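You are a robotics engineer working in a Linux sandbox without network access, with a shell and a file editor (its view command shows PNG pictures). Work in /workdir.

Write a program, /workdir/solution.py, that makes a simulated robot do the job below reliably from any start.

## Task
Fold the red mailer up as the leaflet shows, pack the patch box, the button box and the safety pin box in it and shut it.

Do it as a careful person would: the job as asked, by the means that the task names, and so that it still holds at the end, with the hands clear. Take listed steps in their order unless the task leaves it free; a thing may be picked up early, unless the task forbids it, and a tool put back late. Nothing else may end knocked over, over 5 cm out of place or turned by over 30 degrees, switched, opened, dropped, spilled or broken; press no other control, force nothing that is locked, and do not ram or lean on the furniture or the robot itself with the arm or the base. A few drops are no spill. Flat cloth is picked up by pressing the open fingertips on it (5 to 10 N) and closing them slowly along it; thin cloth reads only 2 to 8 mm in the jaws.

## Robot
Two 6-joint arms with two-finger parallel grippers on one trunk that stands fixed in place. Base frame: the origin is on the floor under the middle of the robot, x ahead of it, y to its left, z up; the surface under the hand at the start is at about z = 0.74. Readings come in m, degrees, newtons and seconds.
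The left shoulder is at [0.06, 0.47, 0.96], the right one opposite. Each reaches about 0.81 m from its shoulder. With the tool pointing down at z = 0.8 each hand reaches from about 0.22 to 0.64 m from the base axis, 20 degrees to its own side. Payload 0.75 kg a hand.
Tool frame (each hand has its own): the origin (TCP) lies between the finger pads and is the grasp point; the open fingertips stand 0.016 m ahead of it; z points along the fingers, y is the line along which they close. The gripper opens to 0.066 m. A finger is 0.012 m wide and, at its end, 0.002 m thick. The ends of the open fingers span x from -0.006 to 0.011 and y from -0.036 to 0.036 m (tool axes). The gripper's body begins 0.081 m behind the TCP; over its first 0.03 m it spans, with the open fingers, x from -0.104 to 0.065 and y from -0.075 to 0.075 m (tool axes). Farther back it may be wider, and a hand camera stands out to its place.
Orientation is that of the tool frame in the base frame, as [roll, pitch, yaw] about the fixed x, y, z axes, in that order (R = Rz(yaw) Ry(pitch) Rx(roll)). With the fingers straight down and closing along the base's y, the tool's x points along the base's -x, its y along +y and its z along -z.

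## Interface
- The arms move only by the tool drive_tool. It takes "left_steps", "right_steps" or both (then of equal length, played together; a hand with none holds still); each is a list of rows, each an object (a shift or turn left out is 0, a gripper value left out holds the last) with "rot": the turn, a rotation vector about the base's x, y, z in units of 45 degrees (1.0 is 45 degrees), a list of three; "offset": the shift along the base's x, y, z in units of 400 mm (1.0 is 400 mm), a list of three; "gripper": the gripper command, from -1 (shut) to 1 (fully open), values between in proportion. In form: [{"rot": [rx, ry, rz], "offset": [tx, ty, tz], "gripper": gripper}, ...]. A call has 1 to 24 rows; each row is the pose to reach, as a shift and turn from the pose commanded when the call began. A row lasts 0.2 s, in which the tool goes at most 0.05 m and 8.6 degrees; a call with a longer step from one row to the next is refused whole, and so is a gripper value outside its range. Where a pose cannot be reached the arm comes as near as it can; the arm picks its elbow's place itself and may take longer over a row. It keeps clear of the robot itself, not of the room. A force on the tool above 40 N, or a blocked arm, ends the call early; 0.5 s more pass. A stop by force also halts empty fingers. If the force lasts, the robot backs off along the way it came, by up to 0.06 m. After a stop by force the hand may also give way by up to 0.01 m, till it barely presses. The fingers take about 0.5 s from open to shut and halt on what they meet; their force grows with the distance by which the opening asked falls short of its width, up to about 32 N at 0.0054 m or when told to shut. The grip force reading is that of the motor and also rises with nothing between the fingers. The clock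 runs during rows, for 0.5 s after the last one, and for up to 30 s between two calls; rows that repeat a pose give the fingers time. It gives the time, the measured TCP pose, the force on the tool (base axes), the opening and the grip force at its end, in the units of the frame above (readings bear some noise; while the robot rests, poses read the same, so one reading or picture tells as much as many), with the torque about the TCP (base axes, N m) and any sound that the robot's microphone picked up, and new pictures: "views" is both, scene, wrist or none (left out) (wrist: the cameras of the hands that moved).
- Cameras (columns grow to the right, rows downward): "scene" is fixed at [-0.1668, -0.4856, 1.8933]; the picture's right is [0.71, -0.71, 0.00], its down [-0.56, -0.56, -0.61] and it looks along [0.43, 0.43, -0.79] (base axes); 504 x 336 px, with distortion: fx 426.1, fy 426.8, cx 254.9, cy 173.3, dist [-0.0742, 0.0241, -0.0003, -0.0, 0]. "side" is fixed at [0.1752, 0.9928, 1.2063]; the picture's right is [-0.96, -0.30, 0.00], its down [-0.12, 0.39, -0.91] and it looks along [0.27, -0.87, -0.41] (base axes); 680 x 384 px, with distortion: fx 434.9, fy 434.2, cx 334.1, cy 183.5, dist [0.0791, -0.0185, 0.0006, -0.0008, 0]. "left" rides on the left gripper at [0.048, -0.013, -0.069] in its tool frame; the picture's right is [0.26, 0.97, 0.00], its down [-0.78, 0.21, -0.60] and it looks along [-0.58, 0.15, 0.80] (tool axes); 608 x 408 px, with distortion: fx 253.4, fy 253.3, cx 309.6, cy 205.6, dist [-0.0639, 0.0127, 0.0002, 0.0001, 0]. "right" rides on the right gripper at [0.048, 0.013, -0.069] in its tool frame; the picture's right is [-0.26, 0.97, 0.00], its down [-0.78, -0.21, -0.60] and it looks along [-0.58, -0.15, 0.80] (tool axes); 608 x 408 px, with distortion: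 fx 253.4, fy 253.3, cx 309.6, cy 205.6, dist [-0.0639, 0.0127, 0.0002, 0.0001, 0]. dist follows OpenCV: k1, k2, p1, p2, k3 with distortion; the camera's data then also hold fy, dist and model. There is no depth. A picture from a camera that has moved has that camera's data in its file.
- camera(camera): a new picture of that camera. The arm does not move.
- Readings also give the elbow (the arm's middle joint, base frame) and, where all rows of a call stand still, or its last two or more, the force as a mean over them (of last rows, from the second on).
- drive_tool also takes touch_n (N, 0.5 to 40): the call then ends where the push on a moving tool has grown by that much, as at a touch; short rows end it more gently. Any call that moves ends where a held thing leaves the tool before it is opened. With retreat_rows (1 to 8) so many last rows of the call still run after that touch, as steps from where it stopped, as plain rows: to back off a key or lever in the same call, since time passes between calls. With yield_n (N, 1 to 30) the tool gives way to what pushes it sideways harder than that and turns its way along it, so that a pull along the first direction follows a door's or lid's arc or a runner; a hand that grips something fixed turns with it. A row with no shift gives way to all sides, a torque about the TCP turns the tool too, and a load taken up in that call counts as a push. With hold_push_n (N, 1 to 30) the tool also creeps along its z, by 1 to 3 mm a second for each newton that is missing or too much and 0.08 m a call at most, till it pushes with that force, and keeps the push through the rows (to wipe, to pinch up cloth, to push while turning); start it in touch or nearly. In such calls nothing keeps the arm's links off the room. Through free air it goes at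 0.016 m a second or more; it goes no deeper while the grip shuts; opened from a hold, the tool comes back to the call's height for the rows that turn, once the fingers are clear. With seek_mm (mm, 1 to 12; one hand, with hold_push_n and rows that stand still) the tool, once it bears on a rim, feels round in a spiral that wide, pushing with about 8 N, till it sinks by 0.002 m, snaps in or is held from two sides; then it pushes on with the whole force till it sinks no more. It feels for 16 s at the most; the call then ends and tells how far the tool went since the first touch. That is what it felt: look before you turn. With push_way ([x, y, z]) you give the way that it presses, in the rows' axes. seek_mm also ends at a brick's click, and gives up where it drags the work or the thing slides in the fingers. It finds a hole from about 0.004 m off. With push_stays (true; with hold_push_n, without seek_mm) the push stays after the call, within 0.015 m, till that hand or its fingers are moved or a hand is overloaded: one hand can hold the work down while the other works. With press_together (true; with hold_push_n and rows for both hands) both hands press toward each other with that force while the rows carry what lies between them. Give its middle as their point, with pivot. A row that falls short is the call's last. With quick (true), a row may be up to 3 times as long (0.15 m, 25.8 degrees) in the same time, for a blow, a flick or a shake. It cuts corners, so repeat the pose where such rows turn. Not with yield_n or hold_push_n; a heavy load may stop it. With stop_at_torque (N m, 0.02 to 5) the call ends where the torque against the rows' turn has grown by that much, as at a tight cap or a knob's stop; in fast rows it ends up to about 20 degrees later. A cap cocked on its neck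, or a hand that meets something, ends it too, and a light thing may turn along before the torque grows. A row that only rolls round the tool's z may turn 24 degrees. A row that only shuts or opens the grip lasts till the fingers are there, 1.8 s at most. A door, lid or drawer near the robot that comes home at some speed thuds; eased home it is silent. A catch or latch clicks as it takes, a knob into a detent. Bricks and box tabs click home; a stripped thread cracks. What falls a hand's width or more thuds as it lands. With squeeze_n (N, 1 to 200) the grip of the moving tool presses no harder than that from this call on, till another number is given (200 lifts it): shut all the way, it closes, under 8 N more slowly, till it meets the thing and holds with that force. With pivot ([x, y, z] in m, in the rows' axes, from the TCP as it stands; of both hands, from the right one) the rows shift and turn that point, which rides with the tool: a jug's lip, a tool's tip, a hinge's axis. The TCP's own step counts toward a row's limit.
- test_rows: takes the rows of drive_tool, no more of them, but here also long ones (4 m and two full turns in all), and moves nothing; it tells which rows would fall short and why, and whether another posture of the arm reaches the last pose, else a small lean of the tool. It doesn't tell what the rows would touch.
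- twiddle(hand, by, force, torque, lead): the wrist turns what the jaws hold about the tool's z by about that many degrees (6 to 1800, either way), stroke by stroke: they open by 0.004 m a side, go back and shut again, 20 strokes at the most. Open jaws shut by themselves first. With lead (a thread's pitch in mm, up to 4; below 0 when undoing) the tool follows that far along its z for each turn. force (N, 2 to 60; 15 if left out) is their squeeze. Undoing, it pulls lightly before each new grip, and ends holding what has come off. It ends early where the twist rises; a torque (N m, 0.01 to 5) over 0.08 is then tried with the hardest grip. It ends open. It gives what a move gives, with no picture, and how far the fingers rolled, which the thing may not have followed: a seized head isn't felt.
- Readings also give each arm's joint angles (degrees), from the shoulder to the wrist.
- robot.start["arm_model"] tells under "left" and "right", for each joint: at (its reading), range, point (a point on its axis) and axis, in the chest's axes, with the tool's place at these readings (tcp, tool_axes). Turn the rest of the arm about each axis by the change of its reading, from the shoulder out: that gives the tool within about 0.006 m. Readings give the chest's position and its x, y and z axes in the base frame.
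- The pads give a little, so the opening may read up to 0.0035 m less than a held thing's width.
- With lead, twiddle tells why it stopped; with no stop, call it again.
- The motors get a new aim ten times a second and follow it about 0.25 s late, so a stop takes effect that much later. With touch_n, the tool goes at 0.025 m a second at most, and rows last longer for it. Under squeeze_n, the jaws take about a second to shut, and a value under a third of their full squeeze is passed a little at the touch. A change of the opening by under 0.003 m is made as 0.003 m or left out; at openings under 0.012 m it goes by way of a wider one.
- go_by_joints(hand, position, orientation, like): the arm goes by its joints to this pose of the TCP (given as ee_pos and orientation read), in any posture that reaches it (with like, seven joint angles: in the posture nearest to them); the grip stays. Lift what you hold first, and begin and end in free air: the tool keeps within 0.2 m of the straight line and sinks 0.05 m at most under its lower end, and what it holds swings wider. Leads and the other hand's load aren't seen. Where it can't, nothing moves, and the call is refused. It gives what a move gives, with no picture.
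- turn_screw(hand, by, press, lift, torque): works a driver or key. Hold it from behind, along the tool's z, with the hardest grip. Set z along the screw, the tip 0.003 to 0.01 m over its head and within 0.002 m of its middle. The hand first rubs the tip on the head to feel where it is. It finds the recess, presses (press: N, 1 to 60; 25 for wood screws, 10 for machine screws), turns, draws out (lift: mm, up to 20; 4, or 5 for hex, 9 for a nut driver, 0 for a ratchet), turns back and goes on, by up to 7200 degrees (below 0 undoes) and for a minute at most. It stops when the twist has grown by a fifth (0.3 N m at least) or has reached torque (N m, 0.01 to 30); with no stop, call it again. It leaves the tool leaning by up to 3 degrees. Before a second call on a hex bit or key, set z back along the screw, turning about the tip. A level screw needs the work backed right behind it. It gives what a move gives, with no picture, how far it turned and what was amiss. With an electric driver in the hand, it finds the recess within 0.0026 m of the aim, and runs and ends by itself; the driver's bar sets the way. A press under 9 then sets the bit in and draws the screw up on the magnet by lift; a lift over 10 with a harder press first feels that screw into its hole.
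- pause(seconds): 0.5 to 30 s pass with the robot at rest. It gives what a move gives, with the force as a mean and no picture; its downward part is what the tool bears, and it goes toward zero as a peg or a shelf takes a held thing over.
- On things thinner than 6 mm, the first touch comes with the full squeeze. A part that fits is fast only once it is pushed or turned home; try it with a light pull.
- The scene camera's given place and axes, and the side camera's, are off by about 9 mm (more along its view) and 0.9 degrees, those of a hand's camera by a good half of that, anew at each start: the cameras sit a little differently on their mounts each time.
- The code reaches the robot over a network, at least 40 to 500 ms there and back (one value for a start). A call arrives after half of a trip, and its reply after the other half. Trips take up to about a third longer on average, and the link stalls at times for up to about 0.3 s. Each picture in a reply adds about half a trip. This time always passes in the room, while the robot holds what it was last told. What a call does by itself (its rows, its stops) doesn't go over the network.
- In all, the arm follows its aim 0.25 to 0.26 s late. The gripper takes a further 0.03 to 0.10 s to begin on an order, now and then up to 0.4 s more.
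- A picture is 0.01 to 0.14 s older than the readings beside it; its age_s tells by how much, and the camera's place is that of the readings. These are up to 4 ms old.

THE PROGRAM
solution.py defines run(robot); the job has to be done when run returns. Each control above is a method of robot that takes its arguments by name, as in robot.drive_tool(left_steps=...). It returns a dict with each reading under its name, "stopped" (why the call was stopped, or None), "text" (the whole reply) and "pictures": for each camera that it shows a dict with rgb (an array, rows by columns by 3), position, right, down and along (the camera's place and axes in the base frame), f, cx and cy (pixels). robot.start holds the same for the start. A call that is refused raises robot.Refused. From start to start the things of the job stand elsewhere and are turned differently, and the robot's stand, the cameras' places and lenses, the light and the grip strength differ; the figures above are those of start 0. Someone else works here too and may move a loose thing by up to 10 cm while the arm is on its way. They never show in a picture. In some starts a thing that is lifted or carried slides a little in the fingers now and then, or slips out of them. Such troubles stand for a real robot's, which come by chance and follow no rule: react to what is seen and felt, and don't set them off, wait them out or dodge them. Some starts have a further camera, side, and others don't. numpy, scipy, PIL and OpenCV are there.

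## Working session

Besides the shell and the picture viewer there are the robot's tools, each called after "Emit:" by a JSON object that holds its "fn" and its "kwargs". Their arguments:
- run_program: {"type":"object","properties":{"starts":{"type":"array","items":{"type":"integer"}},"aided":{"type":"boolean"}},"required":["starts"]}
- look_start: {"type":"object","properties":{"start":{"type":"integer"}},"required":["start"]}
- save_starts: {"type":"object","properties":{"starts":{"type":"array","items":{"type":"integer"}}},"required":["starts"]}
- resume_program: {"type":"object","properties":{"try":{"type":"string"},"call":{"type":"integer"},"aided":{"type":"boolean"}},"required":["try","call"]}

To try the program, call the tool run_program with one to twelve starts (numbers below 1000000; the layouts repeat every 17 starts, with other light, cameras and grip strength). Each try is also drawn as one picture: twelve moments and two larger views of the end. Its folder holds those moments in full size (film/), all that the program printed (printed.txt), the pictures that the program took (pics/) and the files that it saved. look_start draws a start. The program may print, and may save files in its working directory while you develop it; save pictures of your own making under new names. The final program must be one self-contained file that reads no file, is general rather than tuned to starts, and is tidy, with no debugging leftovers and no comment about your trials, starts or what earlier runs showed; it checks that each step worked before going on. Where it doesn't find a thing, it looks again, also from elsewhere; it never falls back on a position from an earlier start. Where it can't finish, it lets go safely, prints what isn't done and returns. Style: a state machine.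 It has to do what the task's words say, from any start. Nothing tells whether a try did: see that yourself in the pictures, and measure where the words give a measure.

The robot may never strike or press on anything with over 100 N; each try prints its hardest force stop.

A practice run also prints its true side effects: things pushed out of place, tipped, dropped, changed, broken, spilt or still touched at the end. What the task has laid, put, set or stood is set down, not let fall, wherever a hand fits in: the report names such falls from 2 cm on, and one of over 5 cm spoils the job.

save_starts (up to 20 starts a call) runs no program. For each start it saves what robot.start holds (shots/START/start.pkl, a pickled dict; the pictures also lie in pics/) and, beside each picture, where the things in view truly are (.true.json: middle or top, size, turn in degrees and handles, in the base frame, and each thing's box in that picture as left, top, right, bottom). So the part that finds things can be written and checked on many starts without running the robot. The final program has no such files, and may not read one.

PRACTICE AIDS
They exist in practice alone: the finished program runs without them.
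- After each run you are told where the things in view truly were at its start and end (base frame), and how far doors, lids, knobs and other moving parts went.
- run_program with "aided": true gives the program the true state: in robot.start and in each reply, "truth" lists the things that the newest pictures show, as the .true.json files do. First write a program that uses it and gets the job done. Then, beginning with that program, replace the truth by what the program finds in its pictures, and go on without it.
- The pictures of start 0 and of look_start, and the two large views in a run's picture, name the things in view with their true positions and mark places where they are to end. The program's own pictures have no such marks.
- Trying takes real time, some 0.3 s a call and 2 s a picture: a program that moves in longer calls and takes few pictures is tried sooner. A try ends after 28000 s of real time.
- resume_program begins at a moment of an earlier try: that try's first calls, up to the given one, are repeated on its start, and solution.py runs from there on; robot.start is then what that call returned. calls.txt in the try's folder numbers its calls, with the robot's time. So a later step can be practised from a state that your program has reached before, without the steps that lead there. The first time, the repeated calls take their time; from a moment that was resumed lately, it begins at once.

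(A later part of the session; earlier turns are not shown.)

```bash
cd /workdir && cat src/a_geometry* src/c_arm*
```

```text
"""Folds a roll-end mailer, packs three small boxes into it and shuts it.

Lengths are in metres and angles in degrees, except in the mailer's own frame, which is in
millimetres: X from the front wall toward the lid, Y to the left, Z up from the table.
"""
import collections
import copy
import itertools
import math
import re

import cv2
import numpy as np
from scipy.optimize import least_squares
from scipy.spatial.transform import Rotation

A = np.array
EX, EY, EZ = np.eye(3)
TABLE = 0.74
CARD = 0.003
CELL = 0.004
GRID = np.stack(np.meshgrid(np.arange(0.15, 0.9, CELL), np.arange(-0.6, 0.8, CELL), indexing='ij'), -1)
CELLS = np.dstack([GRID, np.full(GRID.shape[:2], TABLE)])


class Trouble(Exception):
    """A step did not work and cannot be put right."""


class Stopped(Exception):
    """A move of this arm ended early."""

    def __init__(self, arm, why):
        super().__init__(why)
        self.arm = arm


def unit(v):
    v = A(v, float)
    return v / np.linalg.norm(v)


def rotm(v):
    return cv2.Rodrigues(A(v, float))[0]


def rotv(R):
    return Rotation.from_matrix(R).as_rotvec()


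def rot(axis, deg):
    return rotm(unit(axis) * math.radians(deg))


def rz(deg):
    return rot(EZ, deg)


def cosd(a):
    return math.cos(math.radians(a))


def sind(a):
    return math.sin(math.radians(a))


def wrap(a, period=360):
    return (a + period / 2) % period - period / 2


def turn_between(R0, R1):
    return math.degrees(np.linalg.norm(rotv(R1 @ R0.T)))


def aim(azimuth, tilt, roll=0):
    """Axes of a hand whose fingers lean by tilt from straight down toward azimuth.

    With no roll the fingers lie side by side and the hand's camera is beneath them; a roll of 90
    puts one finger under the other and the camera on the left."""
    return rz(azimuth) @ rot(EY, -tilt) @ np.diag([-1.0, 1.0, -1.0]) @ rz(roll)


def arc(cx, cy, r, a0, a1):
    return [(cx + r * cosd(a), cy + r * sind(a)) for a in np.linspace(a0, a1, 5)]


def make_panels():
    """name: (parent, point on the crease, its axis, outline), all as the blank lies flat."""
    panels = {}

    def add(name, parent, pivot, axis, outline):
        poly = A(outline, float) / 1000
        if cv2.contourArea(poly.astype('float32'), True) < 0:
            poly = poly[::-1]
        panels[name] = (parent, A([*pivot, 1.5]) / 1000, A(axis, float), poly)

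    add('base', None, (0, 0), EZ, [(-59, -98.3), (59, -98.3), (59, 98.3), (-59, 98.3)])
    add('front', 'base', (-59, 0), EY,
        [(-59, -95), (-59, 95), (-132, 95)] + arc(-132, 0, 10, 90, -90) + [(-132, -95)])
    add('back', 'base', (59, 0), -EY, [(59, -95), (59, 95), (132.2, 95), (132.2, -95)])
    add('lid', 'back', (132.2, 0), -EY, [(132.2, -87.2), (132.2, 87.2), (247, 87.2), (247, -87.2)])
    add('tuck', 'lid', (247, 0), -EY,
        [(247, -82.3), (247, 82.3)] + arc(294.7, 64.3, 18, 90, 0) + arc(294.7, -64.3, 18, 0, -90))
    ear = [(62, 95), (130, 95), (127.5, 125), (114, 149.8), (62, 149.8)]
    wing = [(134, 87.2), (239.5, 87.2), (217, 151), (183, 151), (170, 142), (159.7, 133),
            (147.7, 119.4), (138.3, 104)]
    for side, s in (('l', 1), ('r', -1)):
        for name, parent, y, k, outline in (
                ('fe', 'front', 95, -1, ear), ('be', 'back', 95, 1, ear), ('w', 'lid', 87.2, 1, wing),
                ('o', 'base', 98.3, 1, [(-60.2, 98.3), (60.2, 98.3), (60.2, 171.3), (-60.2, 171.3)]),
                ('t', side + 'o', 171.3, 1, [(-57, 171.3), (57, 171.3), (57, 178.2), (-57, 178.2)]),
                ('i', side + 't', 178.2, 1, [(-56, 178.2), (56, 178.2), (53.2, 248.5), (-53.2, 248.5)])):
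            add(side + name, parent, (0, s * y), s * EX, [(k * u, s * v) for u, v in outline])
    return panels


PANELS = make_panels()


def panel_frames(angles):
    """name: (R, t), which take a panel from the flat blank to its place at these crease angles."""
    frames = {}
    for name, (parent, pivot, axis, _) in PANELS.items():
        if parent is None:
            frames[name] = (np.eye(3), np.zeros(3))
        else:
            R = rot(axis, angles.get(name, 0.0))
            Rp, tp = frames[parent]
            frames[name] = (Rp @ R, tp + Rp @ (pivot - R @ pivot))
    return frames


def on(panel, point, angles):
    """Where a point of the flat blank comes to lie when it goes with this panel."""
    R, t = panel_frames(angles)[panel]
    return R @ A(point, float) + t * 1000


class Place:
    """Where the mailer's base lies on the table."""

    def __init__(self, x, y, yaw):
        self.x, self.y, self.yaw = x, y, yaw
        self.R, self.t = rz(yaw), A([x, y, TABLE])

    def at(self, *mm):
        return self.t + self.R @ np.ravel(mm) / 1000

    def local(self, p):
        return (A(p) - self.t) @ self.R * 1000

    def toward(self, other, share, turn=None):
        return Place(*(self.t + (other.t - self.t) * share)[:2],
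                     self.yaw + wrap(other.yaw - self.yaw) * (share if turn is None else turn))

    def near(self, other, metres, degrees):
        return np.linalg.norm(self.t - other.t) < metres and abs(wrap(self.yaw - other.yaw)) < degrees


PLAY = A([0.19, 0.47, 0.42, 0.2, 0.21, 0.22])
PLAY_PER_LOAD = A([0, 0.09, 0, 0, 0, 0])
SAG_PER_LOAD = A([0, 0.205, 0.09, 0.68, 0.38, 0])
GIVE = A([0.44, 0.2, 0.2, 0.7, 0.42, 2.0])
TIP_IN_TOOL = A([0.0045, 0, 0.016])
UPPER_ARM, FOREARM, HAND = A([0.05955, 0, 0.3]), 0.3, 0.1997
OPEN = 0.066


def flipped(q):
    """The joint angles that give the same pose with the wrist bent the other way."""
    return wrap(q * [1, 1, 1, 1, -1, 1] + [0, 0, 0, 180, 0, 180])


class SceneCamera:
    """The fixed camera and the correction found for its place."""

    side, slack, blur = 'scene', (0.0012, 0.0006), (3e-4, 2e-4)
    doubts = A([0.01] * 3 + [0.015] * 3)

    def __init__(self, start):
        view = View(start['pictures']['scene'])
        self.given = self.t, self.R = view.t, view.R
        self.sights = []

    def adjust(self, v):
        self.t, self.R = self.given[0] + v[:3], rotm(v[3:]) @ self.given[1]

    def camera(self, q=None):
        return self.t, self.R


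class Arm:
    """One arm: its kinematics, the corrections found for them, its readings and its last command.

    The tip frame has the tool's axes and lies midway between the very ends of the fingers."""

    slack, blur = (0.0007, 0.003), (3e-4, 1e-3)
    doubts = A([0.7, 0.7, 0.8, 2.0, 2.0, 4.0] + [0.002] * 3 + [0.005] * 3 + [0.01] * 3)

    def __init__(self, side, start):
        self.side, self.s = side, 1 if side == 'left' else -1
        model = start['arm_model'][side]
        self.shoulder = A(model['point'][1]) + A(start['chest position']).round(3)
        self.limits = np.delete(A(model['range']), 2, 0)
        self.offsets, self.shift = np.zeros(6), np.zeros(3)
        self.read(start)
        view = View(start['pictures'][side])
        p, R = self.forward(self.q)
        self.lens_R, self.lens_t = R.T @ view.R, R.T @ (view.t - p)
        self.lens_given = self.lens_R, self.lens_t
        self.tip_R, self.tip_t = self.lens_R.T, self.lens_R.T @ (TIP_IN_TOOL - self.lens_t)
        self.grip, self.push = OPEN, np.zeros(3)
        self.command, self.aim, self.way, self.trim = (p, R), self.q.copy(), np.zeros(6), np.zeros(6)
        self.goal = self.tip()
        self.sights, self.finger_fits = [], []

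    def adjust(self, v):
        self.offsets, self.shift = v[:6], v[6:9]
        self.lens_t, self.lens_R = self.lens_given[1] + v[9:12], rotm(v[12:]) @ self.lens_given[0]

    def chain(self, q):
        R1 = rz(-self.s * q[0])
        R2 = R1 @ rot(EY, q[1])
        R3 = R2 @ rot(EY, q[2])
        R4 = R3 @ rz(-self.s * q[3])
        R = R4 @ rot(EY, q[4]) @ rz(-self.s * q[5])
        elbow = self.shoulder + R2 @ UPPER_ARM
        wrist = elbow + R3[:, 2] * FOREARM
        axes = A([-self.s * EZ, R1[:, 1], R1[:, 1], -self.s * R3[:, 2], R4[:, 1], -self.s * R[:, 2]])
        return A([self.shoulder, self.shoulder, elbow, wrist, wrist, wrist]), axes, wrist + R[:, 2] * HAND, R

    def forward(self, q):
        return self.chain(q)[2:]

    def jacobian(self, q):
        points, axes, p, _ = self.chain(q)
        return np.vstack([np.cross(axes, p - points).T, axes.T]) * math.radians(1)

    def inverse(self, p, R, like=None):
        """Joint angles for a pose of the tool: with the wrist bent down, or nearest to the angles `like`."""
        w = p - R[:, 2] * HAND - self.shoulder
        a, b, d = np.linalg.norm(UPPER_ARM), FOREARM, np.linalg.norm(w)
        if d > a + b:
            return None
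        azimuth = math.degrees(math.atan2(w[1], w[0]))
        upper = math.degrees(math.acos(w[2] / d) - math.acos((a * a + d * d - b * b) / (2 * a * d)))
        bend = 180 - math.degrees(math.acos((a * a + b * b - d * d) / (2 * a * b)))
        kink = math.degrees(math.atan2(UPPER_ARM[0], UPPER_ARM[2]))
        M = (rz(azimuth) @ rot(EY, upper + bend)).T @ R
        wrist = np.degrees([math.atan2(M[1, 2], M[0, 2]), math.acos(np.clip(M[2, 2], -1, 1)),
                            math.atan2(M[2, 1], -M[2, 0])])
        q = A([-self.s * azimuth, upper - kink, bend + kink,
               -self.s * wrist[0], wrist[1], -self.s * wrist[2]])
        if like is None:
            return q
        ways = [like + wrap(v - like) for v in (q, flipped(q))]
        return min(ways, key=lambda v: abs(v - like).sum())

    def read(self, reply):
        """Takes in a reply; the joint angles are sharpened by the finer reading of the tool's pose."""
        q = np.delete(A(reply[self.side + '_joint angles'], float), 2)
        seen = Rotation.from_euler('xyz', reply[self.side + '_orientation'], degrees=True).as_matrix()
        p, R = self.forward(q)
        weight = np.repeat([1 / 1e-4, 1 / 7e-4], 3)
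        J = self.jacobian(q) * weight[:, None]
        miss = np.append(A(reply[self.side + '_ee_pos']) - p, rotv(seen @ R.T)) * weight
        self.q = q + np.linalg.solve(J.T @ J + np.eye(6) / 0.04 ** 2, J.T @ miss)
        self.width = reply[self.side + '_width']
        self.force = A(reply[self.side + '_contact_force'])

    def camera(self, q=None):
        p, R = self.forward((self.q if q is None else q) + self.offsets)
        return p + self.shift + R @ self.lens_t, R @ self.lens_R

    def tip(self, q=None):
        p, R = self.camera(q)
        return p + R @ self.tip_t, R @ self.tip_R

    def solve(self, p, R, like=None):
        """The joint readings at which the tip frame truly has this pose, or None."""
        tool = R @ self.tip_R.T @ self.lens_R.T
        q = self.inverse(p - R @ self.tip_R.T @ self.tip_t - tool @ self.lens_t - self.shift, tool, like)
        if q is None:
            return None
        q = q - self.offsets
        return q if np.all(q > self.limits[:, 0] + 2) and np.all(q < self.limits[:, 1] - 1.5) else None

    def loads(self, q):
        """The torques that the arm's own weight puts on its joints."""
        points, axes, p, R = self.chain(q)
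        shoulder, elbow, wrist = points[1:4]
        masses = ((0.8, shoulder + (elbow - shoulder) * 0.7), (0.32, elbow + (wrist - elbow) * 0.35),
                  (0.42, elbow + (wrist - elbow) * 0.85), (0.115, wrist + R[:, 2] * 0.045),
                  (0.6, p + R @ A([-0.02, 0, -0.1])))
        return A([sum(axes[j] @ np.cross(c - points[j], -9.81 * m * EZ) for m, c in masses[max(j - 1, 0):])
                  for j in range(6)])

    def give(self, q, push):
        """How far the soft joints must be commanded beyond q for the fingertips to push with this force."""
        points, axes, p, R = self.chain(q)
        return GIVE * (np.cross(axes, p + R @ TIP_IN_TOOL - points) @ push)

    def lead(self, q):
        """The tool pose to command so that the joints, which sag and trail by their friction, come to q.

        The shoulder of a hand that bears down is always led downward, lest the hand lose its hold."""
        change = q - self.aim
        moves = abs(change) > 0.04
        self.trim = np.where(moves & (change * self.way < 0), 0, self.trim)
        self.way = np.where(moves, np.sign(change), self.way)
        if self.push[2] < -7:
            self.way[1] = 1
        self.aim = np.where(moves, q, self.aim)
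        load = self.loads(q)
        return self.forward(q + (PLAY + PLAY_PER_LOAD * abs(load)) * self.way - SAG_PER_LOAD * load + self.trim)

    def correct(self):
        """Has the next command take out what the joints of a hand in free air are still short of."""
        q = self.solve(*self.goal, self.aim)
        miss = q - self.q
        off = abs(miss) > 0.07
        self.trim = np.where(off, np.where(miss * self.way > 0, self.trim + miss, 0), self.trim)
        self.way, self.aim = np.where(off, np.sign(miss), self.way), q

    def reaches(self, poses):
        """Whether the hand can go through these poses in turn, away from its limits, the stand and the leaflet."""
        q = None
        for p, R, *_ in poses:
            q = self.solve(p, R, q)
            if q is None or q[1] > 64 or q[2] < 28 or abs(q[4]) < 12 or abs(q[5]) > 166:
                return False
            x, _, z = (p + HAND_POINTS @ R.T).T
            if np.any((x < 0.2) & (z < 0.845)) or np.any(x > 0.61 + 0.3 * (z - TABLE)):
                return False
        return True

    def find_fingers(self, view):
        """Finds where the fingertips lie before the hand's camera."""
        fit = fit_pose(view, self.tip_R, self.tip_t, lambda eye: finger_edges(self.width), finger_on_light,
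                       (40, 25, 12, 6, 3), (0.005, 0.01))
        if fit and fit['hits'] > 55:
            self.finger_fits.append(np.append(fit['t'], rotv(fit['R'] @ self.lens_given[0])))
            usual = np.median(self.finger_fits, 0)
            self.tip_R, self.tip_t = rotm(usual[3:]) @ self.lens_given[0].T, usual[:3]
            self.goal = self.tip(self.aim)


def calibrate(eyes, places):
    """Fits joint offsets, camera mounts and the blank's places to all sights of the flat blank.

    Gives the places and by how much the sights still disagree."""
    cuts = np.cumsum([len(eye.doubts) for eye in eyes])

    def apply(x):
        *own, rest = np.split(x, cuts)
        for eye, v in zip(eyes, own):
            eye.adjust(v * eye.doubts)
        return [Place(p.x + v[0] / 100, p.y + v[1] / 100, p.yaw + v[2]) for p, v in zip(places, rest.reshape(-1, 3))]

    def misses(x):
        moved, out = apply(x), [x[:cuts[-1]], x[cuts[-1]:] / 10]
        for eye in eyes:
            for q, index, fit, root in eye.sights:
                t, R = eye.camera(q)
                dR = R.T @ moved[index].R @ fit['R'].T
                out.append(root @ np.append(R.T @ (moved[index].t - t) - dR @ fit['t'], rotv(dR)))
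        return np.concatenate(out)

    best = least_squares(misses, np.zeros(cuts[-1] + 3 * len(places)), loss='soft_l1', f_scale=2, max_nfev=12)
    return apply(best.x), math.sqrt(np.mean(best.fun[len(best.x):] ** 2))


def sight(eye, q, view, place, index):
    """Notes how this camera sees the flat blank, for the calibration."""
    fit = fit_blank(view, place)
    if fit:
        spread = np.linalg.inv(fit['info']) * 0.8 ** 2 + np.diag(np.repeat(eye.blur, 3) ** 2)
        eye.sights.append((q, index, fit, np.linalg.cholesky(np.linalg.inv(spread)).T))
    return fit


def hand_points(gap):
    """Points on the fingers and the body of a hand, in its tip frame."""
    points = [(x, s * (gap * 500 + y), -d) for d in range(0, 98, 6) for s in (1, -1)
              for x in np.linspace(-4.9 - 0.357 * d, 4.9 + 0.205 * d, 5) for y in (0.097 * d, 2.3 + 0.415 * d)]
    for low, high in (((-32, -77, -127), (32, 77, -97)), ((-104, -22, -150), (-30, 22, -97)),
                      ((32, -28, -115), (65, 28, -85))):
        points += itertools.product(*(np.linspace(a, b, (b - a) // 9 + 2) for a, b in zip(low, high)))
    return A(points) / 1000


HAND_POINTS = hand_points(OPEN)


class Rig:
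    """Both arms, moved along paths of their true fingertips."""

    def __init__(self, robot):
        self.robot = robot
        self.left, self.right = Arm('left', robot.start), Arm('right', robot.start)
        self.arms = (self.left, self.right)
        self.clicks = 0

    def take(self, reply):
        for arm in self.arms:
            arm.read(reply)
        self.clicks += sum(line.count('click') for line in reply['text'].split('\n') if 'heard' in line)
        return reply

    def wait(self, seconds):
        self.take(self.robot.pause(seconds=seconds))

    def look(self, *eyes):
        self.wait(0.5)
        views = [View(self.robot.camera(camera=eye.side)['pictures'][eye.side]) for eye in eyes]
        for eye, view in zip(eyes, views):
            (view.t, view.R), view.slack = eye.camera(), eye.slack
        return views

    def move(self, arm, *path, step=0.025, turn=6.0, carrying=False, **options):
        """Goes through waypoints (point, axes, opening, push); None keeps a value, and no push is none."""
        rows, last = [], (*arm.goal, arm.grip, arm.push)
        for leg, point in enumerate(path, 1):
            p0, R0, grip0, push0 = last
            p, R, grip, push = last = [old if new is None else new for new, old in zip((*point, np.zeros(3)), last)]
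            count = math.ceil(max(1, np.linalg.norm(p - p0) / step, turn_between(R0, R) / turn,
                                  np.linalg.norm(push - push0) / 6) - 1e-3)
            shares = np.arange(1, count + 1) / count
            if leg == len(path):
                shares = np.append(shares[:-1], 1 - A([0.45, 0.15, 0]) / count)
            for s in shares:
                pose = p0 + (p - p0) * s, rotm(rotv(R @ R0.T) * s) @ R0
                q = arm.solve(*pose, rows[-1][1] if rows else arm.aim)
                if q is None:
                    raise Stopped(arm, f'the {arm.side} hand cannot reach {pose[0].round(3)}')
                rows.append((pose, q, grip0 + (grip - grip0) * s, push0 + (push - push0) * s))
        first, size = 0, math.ceil(len(rows) / math.ceil(len(rows) / 24))
        while first < len(rows):
            (p0, R0), steps = arm.command, []
            for arm.goal, q, arm.grip, arm.push in rows[first:first + size]:
                arm.command = p, R = self.within_row(arm.command, arm.lead(q + arm.give(q, arm.push)))
                steps.append(dict(offset=((p - p0) / 0.4).tolist(), rot=(rotv(R @ R0.T) / math.radians(45)).tolist(),
                                  gripper=float(np.clip(2 * arm.grip / OPEN - 1, -1, 1))))
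            reply = self.take(self.robot.drive_tool(**{arm.side + '_steps': steps}, **options))
            if not reply['stopped'] and 'short by' not in reply['text']:
                first += size
                continue
            row = re.search(r'row (\d+).*held thing', reply['stopped'] or '')
            self.jump(arm, arm.tip(), arm.q)
            if carrying or not row:
                raise Stopped(arm, reply['stopped'] or f'the {arm.side} hand fell short')
            first = min(first + int(row.group(1)), len(rows) - 1)

    @staticmethod
    def within_row(old, new):
        share = min(1, 0.049 / (np.linalg.norm(new[0] - old[0]) + 1e-9),
                    8.5 / (turn_between(old[1], new[1]) + 1e-9))
        return old[0] + (new[0] - old[0]) * share, rotm(rotv(new[1] @ old[1].T) * share) @ old[1]

    def jump(self, arm, pose, like=None):
        """Goes by the joints through free air; afterwards the commanded pose is known exactly."""
        q = arm.solve(*pose[:2], like)
        if q is None:
            raise Trouble(f'the {arm.side} hand cannot reach {pose[0].round(3)}')
        arm.aim, arm.trim = arm.q.copy(), np.zeros(6)
        arm.command = tool, axes = arm.lead(q)
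        self.take(self.robot.go_by_joints(
            hand=arm.side, position=tool.tolist(), like=np.insert(q, 2, 0).tolist(),
            orientation=Rotation.from_matrix(axes).as_euler('xyz', degrees=True).tolist()))
        arm.goal, arm.push = tuple(pose[:2]), np.zeros(3)

    def settle(self, arm):
        """Takes out what is left of the error of a hand that hangs in free air."""
        for _ in range(3):
            p, R = arm.tip()
            if np.linalg.norm(p - arm.goal[0]) < 0.001 and turn_between(R, arm.goal[1]) < 1.2:
                return
            arm.correct()
            self.move(arm, (None, None, None))
```

```bash
cd /workdir && cat src/d_bench* src/g_job*
```

```text
MIDDLE = Place(0.38, 0.01, 0)
TRAY = dict(front=88, back=88, lid=-13, lfe=90, lbe=90, rfe=90, rbe=90, lo=90, lt=90, li=90, ro=90, rt=90, ri=90)
SIGHTS = ((0, 10, 0, 0.3), (-35, 20, -40, 0.24), (35, 20, 40, 0.24), (0, 35, 0, 0.2), (-60, 5, 30, 0.3),
          (60, 5, -30, 0.3), (-20, 25, 70, 0.22), (20, 25, -70, 0.22))


def carried(panel, angles, point, R, *rest):
    """A pose that is given on the flat blank, taken along with this panel."""
    return (on(panel, point, angles), panel_frames(angles)[panel][0] @ R, *rest)


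def lower_at(point, R, grip):
    """The pose that puts the lower of the two fingertips at this point."""
    return point + R[:, 1] * np.sign(R[2, 1]) * grip / 2, R, grip


def behind(mm, point, R, *rest):
    """The same pose, drawn back along the fingers."""
    return (point - R[:, 2] * mm, R, *rest)


def pressing(point, R, grip, force):
    """The two poses in which a hand meets something from above and then bears down on it."""
    return [(point, R, grip), (point, R, grip, -EZ * force)]


def on_flat_wall(s, angles):
    """A hold on an inner side wall of the flat blank. A hold is the way to its place and the moves made there."""
    R = aim(30, 40)
    return [((-10, s * 205, z), R, 66) for z in (70, 15)], pressing((-10, s * 205, 6.2), R, 66, 20)


def on_base(s, angles):
    """A hold on the base, astride a pair of ears."""
    R = aim(0, 0, 180)
    way = [((x, s * y, z), R, 66) for x, y, z in ((-60, 150, 160), (-15, 85, 130), (-15, 85, 12))]
    return way, pressing((-15, s * 85, 3), R, 66, 18)


def on_ears(s, angles):
    """A hold on top of a pair of ears, whose closing fingers draw the front and the back wall upright."""
    def spot(ear, k):
        top = [(k * np.interp(y, (95, 125, 150), (130, 127.5, 114)), s * y, 1.5) for y in range(110, 146)]
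        return ear, min(top, key=lambda p: abs(k * on(ear, p, angles)[0] - 35))

    side = 'l' if s > 0 else 'r'
    spots = spot(side + 'fe', -1), spot(side + 'be', 1)

    def at(share, force=0, off=(0, 0, 0)):
        walls = {wall: angles[wall] + share * (92 - angles[wall]) for wall in ('front', 'back')}
        front, back = (on(ear, p, angles | walls) for ear, p in spots)
        R = rotm(np.cross(EX, unit(back - front))) @ aim(-90 * s, 62)
        return (front + back) / 2 - R @ [6.1, 0, -6] + off, R, min(np.linalg.norm(back - front) - 8, 66), -EZ * force

    closing = [at(share, 9) for share in (0, 0, 0, *np.linspace(0, 1, 9))]
    return [at(0, 0, (0, s * 50, 30)), at(0, 0, (0, 0, 10))], [at(0), *closing, at(1, 15)]


def round_wall(s, angles):
    """A hold that pinches a finished side wall from above."""
    R = aim(0, 0, 180)
    way = [((x, s * y, z), R, 40) for x, y, z in ((-60, 150, 160), (-25, 95, 130), (-25, 95, 50))]
    return way, [((-25, s * 95, 50), R, 0)] * 2 + pressing((-25, s * 95, 50), R, 0, 12)


def on_wall(s, angles):
    """A hold on top of a finished side wall, from outside."""
    R = aim(-90 * s, 62)
    return [((-10, s * y, z), R, 66) for y, z in ((144, 105), (94, 88))], pressing((-10, s * 94, 80.3), R, 66, 12)


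class Bench:
    """What is known of the table and the things on it, with the moves and looks that all steps share.

    A pose in the mailer's frame is (point, axes, opening in mm, push in N)."""

    def __init__(self, robot):
        self.rig = Rig(robot)
        self.left, self.right = self.rig.arms
        self.scene = SceneCamera(robot.start)
        self.cartons = make_cartons()
        self.place, self.places = None, []
        self.angles = dict.fromkeys(Mailer.names[1:], 0.0)
        self.free = np.zeros(GRID.shape[:2], bool)
        self.holds = {}

    def world(self, point, R, grip=0, push=(0, 0, 0)):
        return self.place.at(point), self.place.R @ R, grip / 1000, self.place.R @ A(push, float)

    def go(self, arm, *path, **options):
        self.rig.move(arm, *(self.world(*pose) for pose in path), **options)

    def jump(self, arm, pose, flip=False):
        p, R, *_ = self.world(*pose)
        self.rig.jump(arm, (p, R), flipped(arm.inverse(p - R @ TIP_IN_TOOL, R)) if flip else None)

    def other(self, arm):
        return self.left if arm is self.right else self.right

    def rest(self, arm):
        """Takes the hand up and out of the way."""
        self.rig.jump(arm, (A([0.3, arm.s * 0.4, 1.0]), aim(0, 0)))

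    def stand_by(self, arm):
        """Takes the hand to where its camera looks into the mailer from the side."""
        self.jump(arm, ((-30, arm.s * 215, 185), aim(-90 * arm.s, 30)))

    def hold(self, arm, grasp):
        """Has this hand hold the mailer in the given way, and takes the other hand off it."""
        if self.holds.get(arm.side, (None,))[0] is not grasp:
            self.let_go(arm)
            if grasp is on_ears:
                self.survey(arm)
            way, contact = ([self.world(*pose) for pose in part] for part in grasp(arm.s, self.angles))
            self.rig.jump(arm, way[0])
            self.rig.move(arm, *way)
            self.rig.settle(arm)
            self.holds[arm.side] = grasp, [contact[-1][:3], *way[::-1]]
            self.rig.move(arm, *contact, step=0.005)
        self.let_go(self.other(arm))

    def let_go(self, arm):
        if arm.side in self.holds:
            self.rig.move(arm, *self.holds.pop(arm.side)[1])
            self.stand_by(arm) if self.place.near(MIDDLE, 0.08, 20) else self.rest(arm)

    def back_off(self, arm):
        """Frees a hand from whatever it was doing."""
        self.holds.pop(arm.side, None)
        p, R = arm.tip()
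        grip = min(arm.width + 0.014, OPEN)
        self.rig.move(arm, (p, R, grip), (p - R[:, 2] * 0.09, R, grip), step=0.012, squeeze_n=200)
        self.rig.move(arm, (arm.goal[0] + EZ * max(0, 0.9 - arm.goal[0][2]), R, grip))

    def gaze(self, arm, target, swing, tilt, roll, height):
        """A pose within reach from which the hand's camera sees the target, or the table short of it."""
        toward = unit((target - arm.shoulder) * [1, 1, 0])
        R = aim(math.degrees(math.atan2(toward[1], toward[0])) + swing, tilt, roll)
        ray = R @ [-0.22, 0, 0.975]
        p = target + ray * height / ray[2] - R @ [0.044, 0, -0.085]
        for short in np.arange(0, 0.4, 0.02):
            pose = p - toward * short, R
            if 0.25 < pose[0][0] < 0.54 and arm.reaches([pose]):
                return pose
        return None

    def spot_blank(self):
        """Searches the table for the flat blank, first with the fixed camera and then with the hands'."""
        for eyes in ([self.scene], [self.scene, *self.rig.arms]):
            views = self.rig.look(*eyes)
            self.place = find_blank(views)
            if self.place and fit_blank(views[0], self.place):
                return views[0]
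        return None

    def take_sights(self, counts):
        """Looks at the flat blank from many sides, which calibrates arms and cameras and maps the free table."""
        for arm in self.rig.arms:
            self.rest(arm)
        first = self.spot_blank()
        if first is None:
            return False
        eyes, index, looks = (self.scene, *self.rig.arms), len(self.places), [(self.scene, None, first)]
        for arm, count in zip(self.rig.arms, counts):
            for way in SIGHTS[:count]:
                pose = self.gaze(arm, self.place.at(20, arm.s * 50, 0), *way)
                if pose:
                    self.rig.jump(arm, pose)
                    view, = self.rig.look(arm)
                    looks.append((arm, arm.q, view))
                    arm.find_fingers(view)
            self.rest(arm)
        looks.append((self.scene, None, *self.rig.look(self.scene)))
        places = self.places + [self.place]
        for _ in range(2):
            for eye in eyes:
                eye.sights = [s for s in eye.sights if s[1] < index]
            for eye, q, view in looks:
                view.t, view.R = eye.camera(q)
                sight(eye, q, view, places[index], index)
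            places, miss = calibrate(eyes, places)
        for arm in self.rig.arms:
            arm.goal = arm.tip(arm.aim)
        if miss > 3 or len(self.left.sights) < 4:
            return False
        self.place, self.places = places[index], places
        for eye, q, view in looks:
            view.t, view.R = eye.camera(q)
            self.free |= bare_table(view)
        self.free |= under_mailer(self.place.local(CELLS) / 1000, margin=0.008)
        return True

    def survey(self, *arms, **guesses):
        """Measures the mailer's place and creases; guesses: sets of angles to try for creases that were moved."""
        loose = {k: 1.0 if abs(a) < 4 else 3.0 for k, a in self.angles.items()} | dict.fromkeys(guesses, 10.0)
        starts = [self.angles | dict(zip(guesses, v)) for v in zip(*guesses.values())] or [self.angles]
        views = self.rig.look(self.scene, *arms)
        best = max((fit_mailer(views, self.place, angles, loose) for angles in starts), key=lambda fit: fit['hits'])
        if best['hits'] < 0.3 * best['sought'] or best['vague'] > 0.002:
            best = self.search(views, best, loose)
        self.place = best['place']
        for crease in {'front', 'back', 'lid', 'lfe', 'lbe', 'rfe', 'rbe', *guesses}:
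            self.angles[crease] = best['angles'][crease]
        return best

    def search(self, views, best, loose):
        """Looks for a mailer that is not where it was left."""
        for dx, dy in itertools.product(np.arange(-0.09, 0.1, 0.03), repeat=2):
            fit = fit_mailer(views, Place(self.place.x + dx, self.place.y + dy, self.place.yaw), best['angles'],
                             loose, 0.025)
            best = fit if fit['hits'] > 1.2 * best['hits'] else best
        if best['hits'] < 40:
            raise Trouble('the mailer cannot be made out')
        return best

    def pinches(self, arm, low, high):
        """Whether the opening of the hand lies between these millimetres."""
        return low < arm.width * 1000 < high
class Job(Folds, Boxes):
    """The state machine. A state is a step with the state to go to if it fails; if it works, the next one follows."""

    def __init__(self, robot):
        super().__init__(robot)
        self.station, self.parked, self.carried = None, set(), None

    def states(self):
        L, R = self.left, self.right
        patch, button, pins = self.cartons
        table = [('find the blank', self.take_sights, [(8, 6)], None),
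                 ('find the boxes', self.find_boxes, [], None)]
        table += [(f'set the {box.name} aside', self.park, [box], None) for box in (button, patch, pins)]
        table += [('slide the blank', self.bring_to_station, [], None),
                  ('measure the blank', self.take_sights, [(4, 8)], None),
                  ('lift the wing', self.lift_wing, [], None),
                  ('fold the back wall', self.fold_back_wall, [], None),
                  ('lift the front edge', self.lift_front_edge, [], None),
                  ('fold the front wall', self.fold_front_wall, [], None),
                  ('shift the tray', self.shift_tray, [], None)]
        table += [(f'fold the {arm.side} {wall} ear', self.fold_ear, [arm, wall], None)
                  for arm in (L, R) for wall in ('front', 'back')]
        table += [('lean the lid back', self.lean_lid_back, [R], None),
                  ('right the front wall', self.right_front_wall, [R], None)]
        for arm in (R, L):
            table += [(f'lift the {arm.side} edge', self.lift_side_edge, [arm], None),
                      (f'raise the {arm.side} wall', self.raise_side_wall, [arm], f'lift the {arm.side} edge'),
                      (f'roll the {arm.side} wall', self.roll_side_wall, [arm], None),
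                      (f'lock the {arm.side} wall', self.lock_side_wall, [arm], None)]
        for box in (patch, button, pins):
            table += [(f'pack the {box.name}', self.pack, [box], None),
                      (f'stow the {box.name}', self.stow, [box], None)]
        table += [('fold the tuck flap', self.fold_tuck, [R], None),
                  ('fold the right wing', self.fold_wing, [R], None),
                  ('fold the left wing', self.fold_wing, [L], None),
                  ('shut the lid', self.shut_lid, [L], None)]
        return table

    def bring_to_station(self):
        for _ in range(4):
            self.drag(self.station)
            if self.place.near(self.station, 0.008, 2.5):
                return True
        return False

    def attempt(self, name, step, arguments):
        try:
            return step(*arguments)
        except Stopped as stop:
            print(f'Stopped while trying to {name}: {stop}')
            self.carried = None
            self.back_off(stop.arm)
            return False

    def work(self, index=0):
        table = self.states()
        names, failures = [state[0] for state in table], collections.Counter()
        try:
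            while index < len(table):
                name, step, arguments, fallback = table[index]
                if self.attempt(name, step, arguments):
                    index += 1
                    continue
                failures[name] += 1
                if failures[name] == 4:
                    raise Trouble(f'could not {name}')
                index = names.index(fallback or name)
        except (Trouble, Stopped) as trouble:
            print(f'Gave up: {trouble}. Not done: {", ".join(names[index:])}.')
        self.finish()

    def finish(self):
        for arm in self.rig.arms:
            self.let_go(arm)
        for arm in self.rig.arms:
            self.rest(arm)


def run(robot):
    Job(robot).work()
```

```bash
cd /workdir && cat src/e_folds*
```

```text
class Folds(Bench):
    """The steps that fold the mailer. Each tells whether it has worked."""

    def drag(self, goal):
        """Slides the flat blank to the goal with two fingertips on the root of an ear, where it turns most easily."""
        arm, R, press = self.left, aim(-90, 0), -EZ * 13

        def at(z, push=(0, 0, 0)):
            return (-94, 104, z), R, 60, push

        self.jump(arm, at(100))
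        self.go(arm, at(100))
        self.survey(arm)
        self.go(arm, at(12))
        self.rig.settle(arm)
        self.go(arm, at(3), at(3, press), step=0.005)
        start, path = self.place, []
        pull = 7 * unit(goal.at(at(3)[0]) - start.at(at(3)[0]))
        for share in (0, 0.25, 0.5, 0.75, 1):
            self.place = start.toward(goal, share)
            path.append((*self.world(*at(3))[:3], press + pull))
        self.rig.move(arm, *path, step=0.01, turn=2)
        self.go(arm, at(3, press), at(3), at(12), at(100), ((-30, 0, 170), aim(-goal.yaw, 0), 66))
        self.survey(arm)

    def lever(self, arm, panel, edge, out, roll, lean, angle, press, squeeze, wait):
        """Bends a flat panel up by its edge: one finger stands on the panel while the other squeezes the edge."""
        n = A([cosd(out), sind(out), 0])
        R, z = rot(n, lean) @ aim(out + 180, 1.9, roll), 2.05 + 4.9 * sind(abs(lean))

        def at(gap, up=0, bend=0, force=0, grip=66):
            return carried(panel, {panel: bend}, A([*edge, z + up]) + n * (gap - 33), R, grip, -EZ * force)

        self.go(arm, at(3, 70))
        self.survey(arm)
        self.go(arm, at(3, 20), at(3, 5), step=0.015)
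        self.rig.settle(arm)
        self.go(arm, at(3), at(3, force=press), step=0.005)
        self.go(arm, *[at(0.5, force=press, grip=52)] * 4, squeeze_n=squeeze)
        if self.pinches(arm, 56, 65):
            self.go(arm, *(at(0.5, 0, angle * share, press, 52) for share in (1 / 3, 2 / 3, 1)), turn=3)
            self.rig.wait(wait)
            worked, half = self.pinches(arm, 56, 65), angle / 2
            self.go(arm, at(0.5, 0, half, press / 2, 52))
        else:
            worked, half = False, 0
        self.go(arm, at(3, 0, half, 2), at(3, 4, half), at(3, 30, half))
        self.go(arm, at(3, 70), squeeze_n=200)
        return worked

    def lift_wing(self):
        """Bends the lid's left wing up, so that it can serve as a handle."""
        self.hold(self.right, on_flat_wall)
        self.jump(self.left, ((190, 120, 110), aim(-90, 0, -90)))
        if not self.lever(self.left, 'lw', (200, 151), 90, -90, -22, 38, 16, 10, 3):
            return False
        self.angles['lw'] = 17
        return True

    def fold_back_wall(self):
        """Takes the lid by its wing and carries it far over, till the back wall stays upright."""
        arm, now = self.left, self.angles
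        self.hold(self.right, on_flat_wall)

        def wing(back, bend, grip=0, off=0, out=0, lid=0):
            return carried('lw', dict(back=back, lid=lid, lw=bend), (195, 122 + out, 1.5 + off), aim(-90, 90, -90), grip)

        def scoop(y, z):
            return lower_at(A([195, y, z]), aim(-90, 60, -90), 66)

        way_out = [((-10, 200, 200), aim(-100, 70, -90), 30), ((-120, 130, 200), aim(-110, 50, -90), 30)]
        if now['back'] < 20:
            self.go(arm, ((-20, 60, 130), aim(-90, 0, -90), 66))
            self.jump(arm, scoop(175, 90), flip=True)
            self.go(arm, scoop(165, 20))
            self.rig.settle(arm)
            self.go(arm, scoop(160, 5), scoop(135, 5), step=0.01)
            self.go(arm, wing(0, 35, 50, 22), wing(0, 35, 12, 3), wing(0, 35), step=0.005)
        else:
            self.jump(arm, way_out[1], flip=True)
            self.go(arm, way_out[0], *(wing(now['back'], 0, grip, out=out, lid=now['lid'])
                                       for grip, out in ((50, 60), (50, 0), (0, 0), (0, 0))))
        if not self.pinches(arm, 1, 9):
            self.back_off(arm)
            return False
        backs = [a for a in (15, 28, 40, 55, 70, 83, 95, 108, 120, 130, 140, 150, 157, 163) if a > now['back']]
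        bends = np.interp(backs, (15, 95, 160), (35, 5, -24))
        self.go(arm, *map(wing, backs, bends), step=0.015)
        self.rig.wait(18)
        self.go(arm, wing(140, -14), wing(120, -5), wing(105, 0), wing(93, 0), step=0.015)
        self.go(arm, wing(93, 0, 40), wing(93, 0, 40, out=60))
        now.update(back=85, lid=5, lw=0, lbe=-8, rbe=-8)
        self.go(arm, *way_out)
        self.jump(arm, ((-130, 100, 200), aim(0, 2, 90)))
        self.survey(arm, back=(85, 70, 100, 55), lid=(5, 5, 5, 5))
        return now['back'] > 77

    def lift_front_edge(self):
        self.hold(self.right, on_flat_wall)
        if not self.lever(self.left, 'front', (-132, 40), 180, 90, 0, 34, 15, 16, 7):
            return False
        self.angles['front'] = 14
        return True

    def fold_front_wall(self):
        """Scoops the front wall up and pushes it far over, till it stays upright."""
        arm, y = self.left, -25
        self.hold(self.right, on_flat_wall)

        def low(x, z, tilt, grip=66):
            return lower_at(A([x, y, z]), aim(0, tilt, 90), grip)

        def pinch(front, grip=0, off=0):
            return carried('front', dict(front=front), (-114, y, 1.5 + off), aim(0, 90, 90), grip)

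        def push(front, tilt):
            x, _, z = on('front', (-116, y, -0.5), dict(front=front))
            return low(x, z, tilt, 30)

        if self.angles['front'] < 35:
            self.go(arm, low(-135, 70, 30), low(-142, 25, 50))
            self.rig.settle(arm)
            self.go(arm, low(-138, 5, 52), low(-116, 5, 52), step=0.008)
            self.go(arm, pinch(36, 50, 23), pinch(42, 12, 4), pinch(45), step=0.005)
            if not self.pinches(arm, 1, 12):
                self.back_off(arm)
                return False
            self.go(arm, pinch(58), pinch(72), pinch(85), step=0.008)
        else:
            self.go(arm, low(-125, 110, 25, 30), push(self.angles['front'] - 25, 25), push(85, 25), step=0.015)
        self.go(arm, push(100, 25), push(120, 35), push(140, 35), push(160, 32), step=0.008)
        self.rig.wait(16)
        self.go(arm, push(140, 35), push(115, 35), push(95, 35), push(80, 35), low(-85, 100, 30, 30), step=0.012)
        self.angles.update(front=87, lfe=-11, rfe=-11)
        self.go(arm, ((-130, 100, 200), aim(0, 2, 90), 36))
        self.survey(arm, front=(87, 72, 102, 55, 14))
        return self.angles['front'] > 77

    def shift_tray(self):
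        """Takes the mailer by its front wall to the middle, where both hands reach its sides."""
        arm, R = self.left, aim(0, 0, 90)
        for other in self.rig.arms:
            self.let_go(other)
        self.rest(self.right)

        def at(z, grip=0):
            return (-61, 35, z), R, grip

        self.jump(arm, ((-130, 100, 200), R))
        self.go(arm, at(110, 36), at(55, 36), at(55), at(55), at(59))
        if self.pinches(arm, 1, 6):
            start, path = self.place, []
            turned = Place(MIDDLE.x, start.y - 0.1 * (start.y - MIDDLE.y), 0.15 * start.yaw)
            for self.place in (start.toward(turned, 0.5), turned, turned.toward(MIDDLE, 0.5, 1), MIDDLE):
                path.append(self.world(*at(59)))
            self.rig.move(arm, *path, step=0.012, turn=3)
        self.go(arm, at(55), at(55, 30), at(130, 30), ((-80, 200, 150), R, 30))
        self.stand_by(arm)
        self.survey(arm)
        return self.place.near(MIDDLE, 0.015, 5)

    def fold_ear(self, arm, wall):
        """Sweeps an ear in with the shut fingers and on beyond square, till it stays in."""
        s, k, ear = arm.s, 1 if wall == 'back' else -1, arm.side[0] + wall[0] + 'e'
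        self.hold(self.other(arm), on_base)
        stand = min(self.angles[wall], 88)

        def at(a):
            azimuth = np.interp(a, (0, 90, 155), (-92, -88, -80) if k > 0 else (-87, -88, -96))
            point = on(ear, (k * 73, s * (95 + np.interp(a, (30, 100), (47, 36))), -3), {ear: a, wall: stand})
            early = np.interp(a, (25, 55, 85), (1, 0.3, 0))
            return point + EZ * 5 * early, aim(s * azimuth, 56 - 6 * early, s * 32 * early * (k > 0))

        first = min(self.angles[ear], 85) - 20
        self.jump(arm, behind(70, *at(first)))
        self.go(arm, behind(70, *at(first)), at(first))
        self.go(arm, *(at(a) for a in (0, 25, 55, 85, 115, 140, 157) if a > first), step=0.01)
        self.rig.wait(6)
        self.go(arm, at(135), at(110), at(85), at(72), behind(70, *at(72)), step=0.012)
        self.stand_by(arm)
        self.survey(arm, **{ear: (89, 74, 104, 55, 30, 0)})
        return self.angles[ear] > 82

    def lean_lid_back(self, arm):
        """Bends the lid back by a wing, so that it stays out of the side walls' way, and sets the back wall upright."""
        s, now = arm.s, self.angles
        self.hold(self.other(arm), on_base)
        R = rz(-15 * s) @ aim(-90 * s, 90, -90 * s)

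        def at(back, lid, grip=0, out=0):
            return carried('lid', dict(back=back, lid=lid), (195, s * (122 + out), 1.5), R, grip)

        back, lid = now['back'], now['lid']
        self.jump(arm, at(back, lid, out=90))
        self.go(arm, at(back, lid, 50, 70), at(back, lid, 50), at(back, lid), at(back, lid))
        if self.pinches(arm, 1, 6):
            if lid > -8:
                self.go(arm, at(84, -15), at(88, -30), at(92, -45), step=0.008)
                self.rig.wait(4)
            self.go(arm, at(95, -30), at(98, -22), at(90, -15), step=0.01)
            back, lid = 90, -15
        self.go(arm, at(back, lid, 40), at(back, lid, 40, 90))
        self.stand_by(arm)
        self.survey(arm, back=(84, 76, 76), lid=(-13, -13, 3))
        return now['back'] > 68 and now['lid'] < -7

    def right_front_wall(self, arm):
        """Nudges the front wall upright, where folding its ears has tipped it outward."""
        self.hold(self.other(arm), on_base)

        def at(x):
            return A([x, arm.s * 89, 48]), aim(-90 * arm.s, 56)

        self.jump(arm, behind(60, *at(-95)))
        self.go(arm, behind(60, *at(-95)), at(-95))
        self.go(arm, at(-62), at(-80), step=0.007)
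        self.go(arm, behind(60, *at(-80)))
        self.stand_by(arm)
        self.survey(arm, front=(87, 77))
        return self.angles['front'] > 81

    def hold_for_wall(self, arm, grasp=on_base):
        """Has the other hand hold its own side: by the wall if that is finished, else with this grasp."""
        other = self.other(arm)
        self.hold(other, round_wall if self.angles[other.side[0] + 'i'] > 70 else grasp)

    def lift_side_edge(self, arm):
        s, inner = arm.s, arm.side[0] + 'i'
        self.hold_for_wall(arm)
        self.jump(arm, ((0, s * 215, 110), aim(-90 * s, 2, 90 * s)))
        worked = self.lever(arm, inner, (0, s * 248.5), 90 * s, 90 * s, 0, 31, 15, 16, 6)
        self.angles[inner] = 13 * worked
        self.go(arm, ((0, s * 230, 110), aim(-90 * s, 0, 90 * s), 66))
        return worked

    @staticmethod
    def jaws(s, point, tilt, grip, end):
        """A pose for work on a side wall; end: +1 puts the upper fingertip at the point, -1 the lower one."""
        across = A([0, -s * cosd(tilt), sind(tilt)])
        return point - end * across * grip / 2, rot(EX, -s * tilt) @ rot(EY, -7) @ aim(-90 * s, 0, -90 * s), grip

    def raise_side_wall(self, arm):
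        """Scoops up the edge of a side wall and carries the wall upright, so that it stays half raised."""
        s, (outer, inner) = arm.s, (arm.side[0] + k for k in 'oi')
        self.hold_for_wall(arm)

        def scoop(y, z, tilt):
            return self.jaws(s, A([-25, s * y, z]), tilt, 66, -1)

        def pinch(a, b, grip=0, off=0, reach=52):
            point = on(inner, (-25, s * (178.2 + reach), 1.5 + off), {outer: a, inner: b})
            return self.jaws(s, point, 90 - a - b, grip, 0)

        self.jump(arm, scoop(265, 60, 45))
        self.go(arm, scoop(260, 20, 52))
        self.rig.settle(arm)
        self.go(arm, scoop(256, 6, 54), scoop(232, 6, 54), step=0.01)
        self.go(arm, pinch(0, 34, 50, 23), pinch(0, 40, 12, 4), pinch(2, 41), step=0.005)
        if not self.pinches(arm, 1, 9):
            self.back_off(arm)
            return False
        self.go(arm, pinch(15, 33), pinch(30, 25), pinch(45, 20), pinch(60, 15), pinch(75, 11), pinch(90, 8), step=0.012)
        self.rig.wait(3)
        worked = self.pinches(arm, 1, 9)
        self.go(arm, pinch(70, 10), pinch(50, 12), pinch(50, 12, 30), pinch(50, 12, 30, reach=95), step=0.015)
        self.angles.update({outer: 48, inner: 13})
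        return worked

    def roll_side_wall(self, arm):
        """Sweeps the inner wall over the ears and down, squeezes the double wall and slides its tabs to their slots."""
        s, (outer, top, inner) = arm.s, (arm.side[0] + k for k in 'oti')
        self.hold_for_wall(arm, on_ears)

        def sweep(a, curl, tilt):
            reach = np.interp(curl, (92, 145), (52, 59))
            point = on(inner, (-25, s * (178.2 + reach), -0.5), {outer: a, top: curl / 2, inner: curl / 2})
            gap = np.interp(curl, (120, 160), (103.5, 101)) - s * point[1]
            return self.jaws(s, point, tilt, 66 if curl < 100 else min(66, gap / cosd(tilt)), 1)

        def astride(y, z, grip):
            return self.jaws(s, A([-25, s * y, z]), 0, grip, 0)

        above = self.jaws(s, A([-25, s * 235, 125]), 55, 66, 1)
        self.jump(arm, above)
        self.go(arm, above, self.jaws(s, A([-25, s * 215, 112]), 58, 66, 1))
        curl = self.angles[top] + self.angles[inner]
        if curl < 40:
            stages = (50, 12, 58), (70, 25, 52), (86, 50, 40), (90, 70, 27), (90, 92, 17)
        else:
            stages = (45, curl - 20, 58), (70, curl - 5, 37), (90, min(curl, 99), 17)
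        self.go(arm, *(sweep(*stage) for stage in (*stages, (90, 120, 14), (90, 145, 9), (90, 160, 3))), step=0.008)
        self.go(arm, astride(92, 18, 14), astride(95, 21, 0), astride(95, 21, 0))
        rolled = self.pinches(arm, 6, 12)
        if rolled:
            self.go(arm, *[astride(95, 21, 0)] * 3, squeeze_n=4)
            self.go(arm, astride(95, 14, 0), step=0.003)
            self.go(arm, *[astride(95, 14, 24)] * 2, squeeze_n=200)
        self.go(arm, astride(92, 14 if rolled else 21, 40), astride(92, 120, 40))
        self.survey(arm, **{outer: (90, 50, 50), top: (80, 45, 20), inner: (100, 62, 45)})
        return rolled and self.angles[outer] > 82

    def lock_side_wall(self, arm):
        """Presses on top of the rolled wall till its tabs are home."""
        s, (outer, top, inner) = arm.s, (arm.side[0] + k for k in 'oti')
        self.hold_for_wall(arm, on_ears)

        def at(z, force=0):
            return (-25, s * 93, z), aim(0, 0, -90 * s), 0, -EZ * force

        self.jump(arm, at(120))
        self.go(arm, at(120), at(84))
        self.rig.settle(arm)
        self.go(arm, at(76), at(75, 22), step=0.004)
        self.go(arm, at(76), at(120), step=0.012)
        self.angles.update({outer: 90, top: 90, inner: 90})
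        self.stand_by(arm)
        self.survey(arm)
        return self.rig.clicks >= 2 * sum(self.angles[k] > 70 for k in ('li', 'ri'))

    def fold_tuck(self, arm):
        """Takes the tuck flap by its end and bends it till it stays well turned in."""
        s, now = arm.s, self.angles
        self.hold(self.other(arm), on_wall)

        def at(tuck, grip=0, out=0):
            return carried('tuck', now | dict(tuck=tuck), (283, s * (64 + out), 1.5), aim(-90 * s, 90, 90 * s), grip)

        first = now['tuck']
        self.stand_by(arm)
        self.jump(arm, at(first, out=110))
        self.go(arm, at(first, 50, 60), at(first, 50), at(first), at(first))
        if self.pinches(arm, 1, 6):
            self.go(arm, *map(at, np.linspace(first, 112, 7)[1:]), turn=8)
            self.rig.wait(2)
            self.go(arm, at(85), at(60), turn=8)
            first = 60
        self.go(arm, at(first, 16), at(first, 16, 90))
        self.stand_by(arm)
        self.survey(arm, tuck=(60, 45, 75, 25, 0))
        return now['tuck'] > 45

    def fold_wing(self, arm):
        """Rolls a wing of the lid over with one finger and squeezes it against the other, till it stays square."""
        s, wing, now = arm.s, arm.side[0] + 'w', self.angles
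        self.hold(self.other(arm), on_wall)
        R, lid = rz(-15 * s) @ aim(-90 * s, 90, -90 * s), now['lid']

        def at(a, forward=0, margin=66, out=0):
            height = 42 * sind(a) + (1.5 if a > 90 else -4) * abs(cosd(a))
            grip = min(66, height + 1.5 + margin) if a > 90 else 66
            point = 200, s * (87.2 + 42 * cosd(a) + 1.5 * sind(a) + out), 1.5 + height - grip / 2
            return carried('lid', dict(back=now['back'], lid=lid + forward), point, R, grip)

        first = min(now[wing], 85) - 25
        self.jump(arm, at(first, out=90))
        self.go(arm, at(first, out=50), at(first))
        self.go(arm, *(at(*stage) for stage in ((10, 8), (35, 16), (65, 16), (95, 14), (120, 12, 8), (142, 10, 2),
                                                (160, 10, 0)) if stage[0] > first), step=0.01)
        self.rig.wait(2)
        self.go(arm, at(135, 10, 6), at(110, 10, 10), at(85, 10), at(70, 10), at(70, 10, out=90), step=0.012)
        self.stand_by(arm)
        self.survey(arm, **{wing: (90, 75, 105, 50, 0)})
        return now[wing] > 84

    def shut_lid(self, arm):
        """Brings the lid down with one finger on it and one on the tuck flap, which so goes in behind the front wall."""
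        s, now = arm.s, self.angles
        self.hold(self.other(arm), on_wall)

        def astride(lid, tuck, down, back, grip=None, tilt=0, push=(0, 0, 0)):
            angles = dict(back=90, lid=lid, tuck=tuck)
            flap, top = on('tuck', (247 + down, s * 30, -1), angles), on('lid', (247 - back, s * 30, -1), angles)
            if grip is None:
                grip, tilt = np.linalg.norm(top - flap), math.degrees(math.atan2(top[2] - flap[2], top[0] - flap[0]))
            half = A([cosd(tilt), 0, sind(tilt)]) * grip / 2
            return flap + half if down else top - half, rot(EY, -tilt) @ aim(-90 * s, 22), grip, push

        first = astride(now['back'] + now['lid'] - 90, now['tuck'], 38, 0, 66)
        self.go(arm, ((20, s * 190, 270), aim(-90 * s, 35), 66), (first[0] + EZ * 30, *first[1:]))
        self.go(arm, first, astride(15, 78, 38, 0, 60, 0, (0, 0, -2)),
                *(astride(*stage, push=(ahead, 0, -3)) for *stage, ahead in (
                    (30, 95, 40, 24, 1), (42, 112, 40, 34, 2), (52, 120, 40, 40, 3), (58, 118, 38, 40, 3),
                    (65, 112, 34, 40, 3))), step=0.008)
        self.go(arm, *(astride(lid, 90, 0, 38, 66, tilt, (0, 0, -3)) for lid, tilt in ((66, 22), (75, 12), (84, 5), (91, 0))),
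                step=0.006)
        self.rig.wait(8)
        point, R, grip, _ = astride(88, 90, 0, 38, 66)
        self.go(arm, (point, R, grip), (point + EZ * 15, R, grip), step=0.008)
        self.go(arm, (point + EZ * 110, R, grip))
        now.update(back=90, lid=90, tuck=90, lw=90, rw=90)
        self.stand_by(arm)
        self.survey(arm, lid=(90, 80, 65, 45, 25))
        return now['lid'] > 86
```

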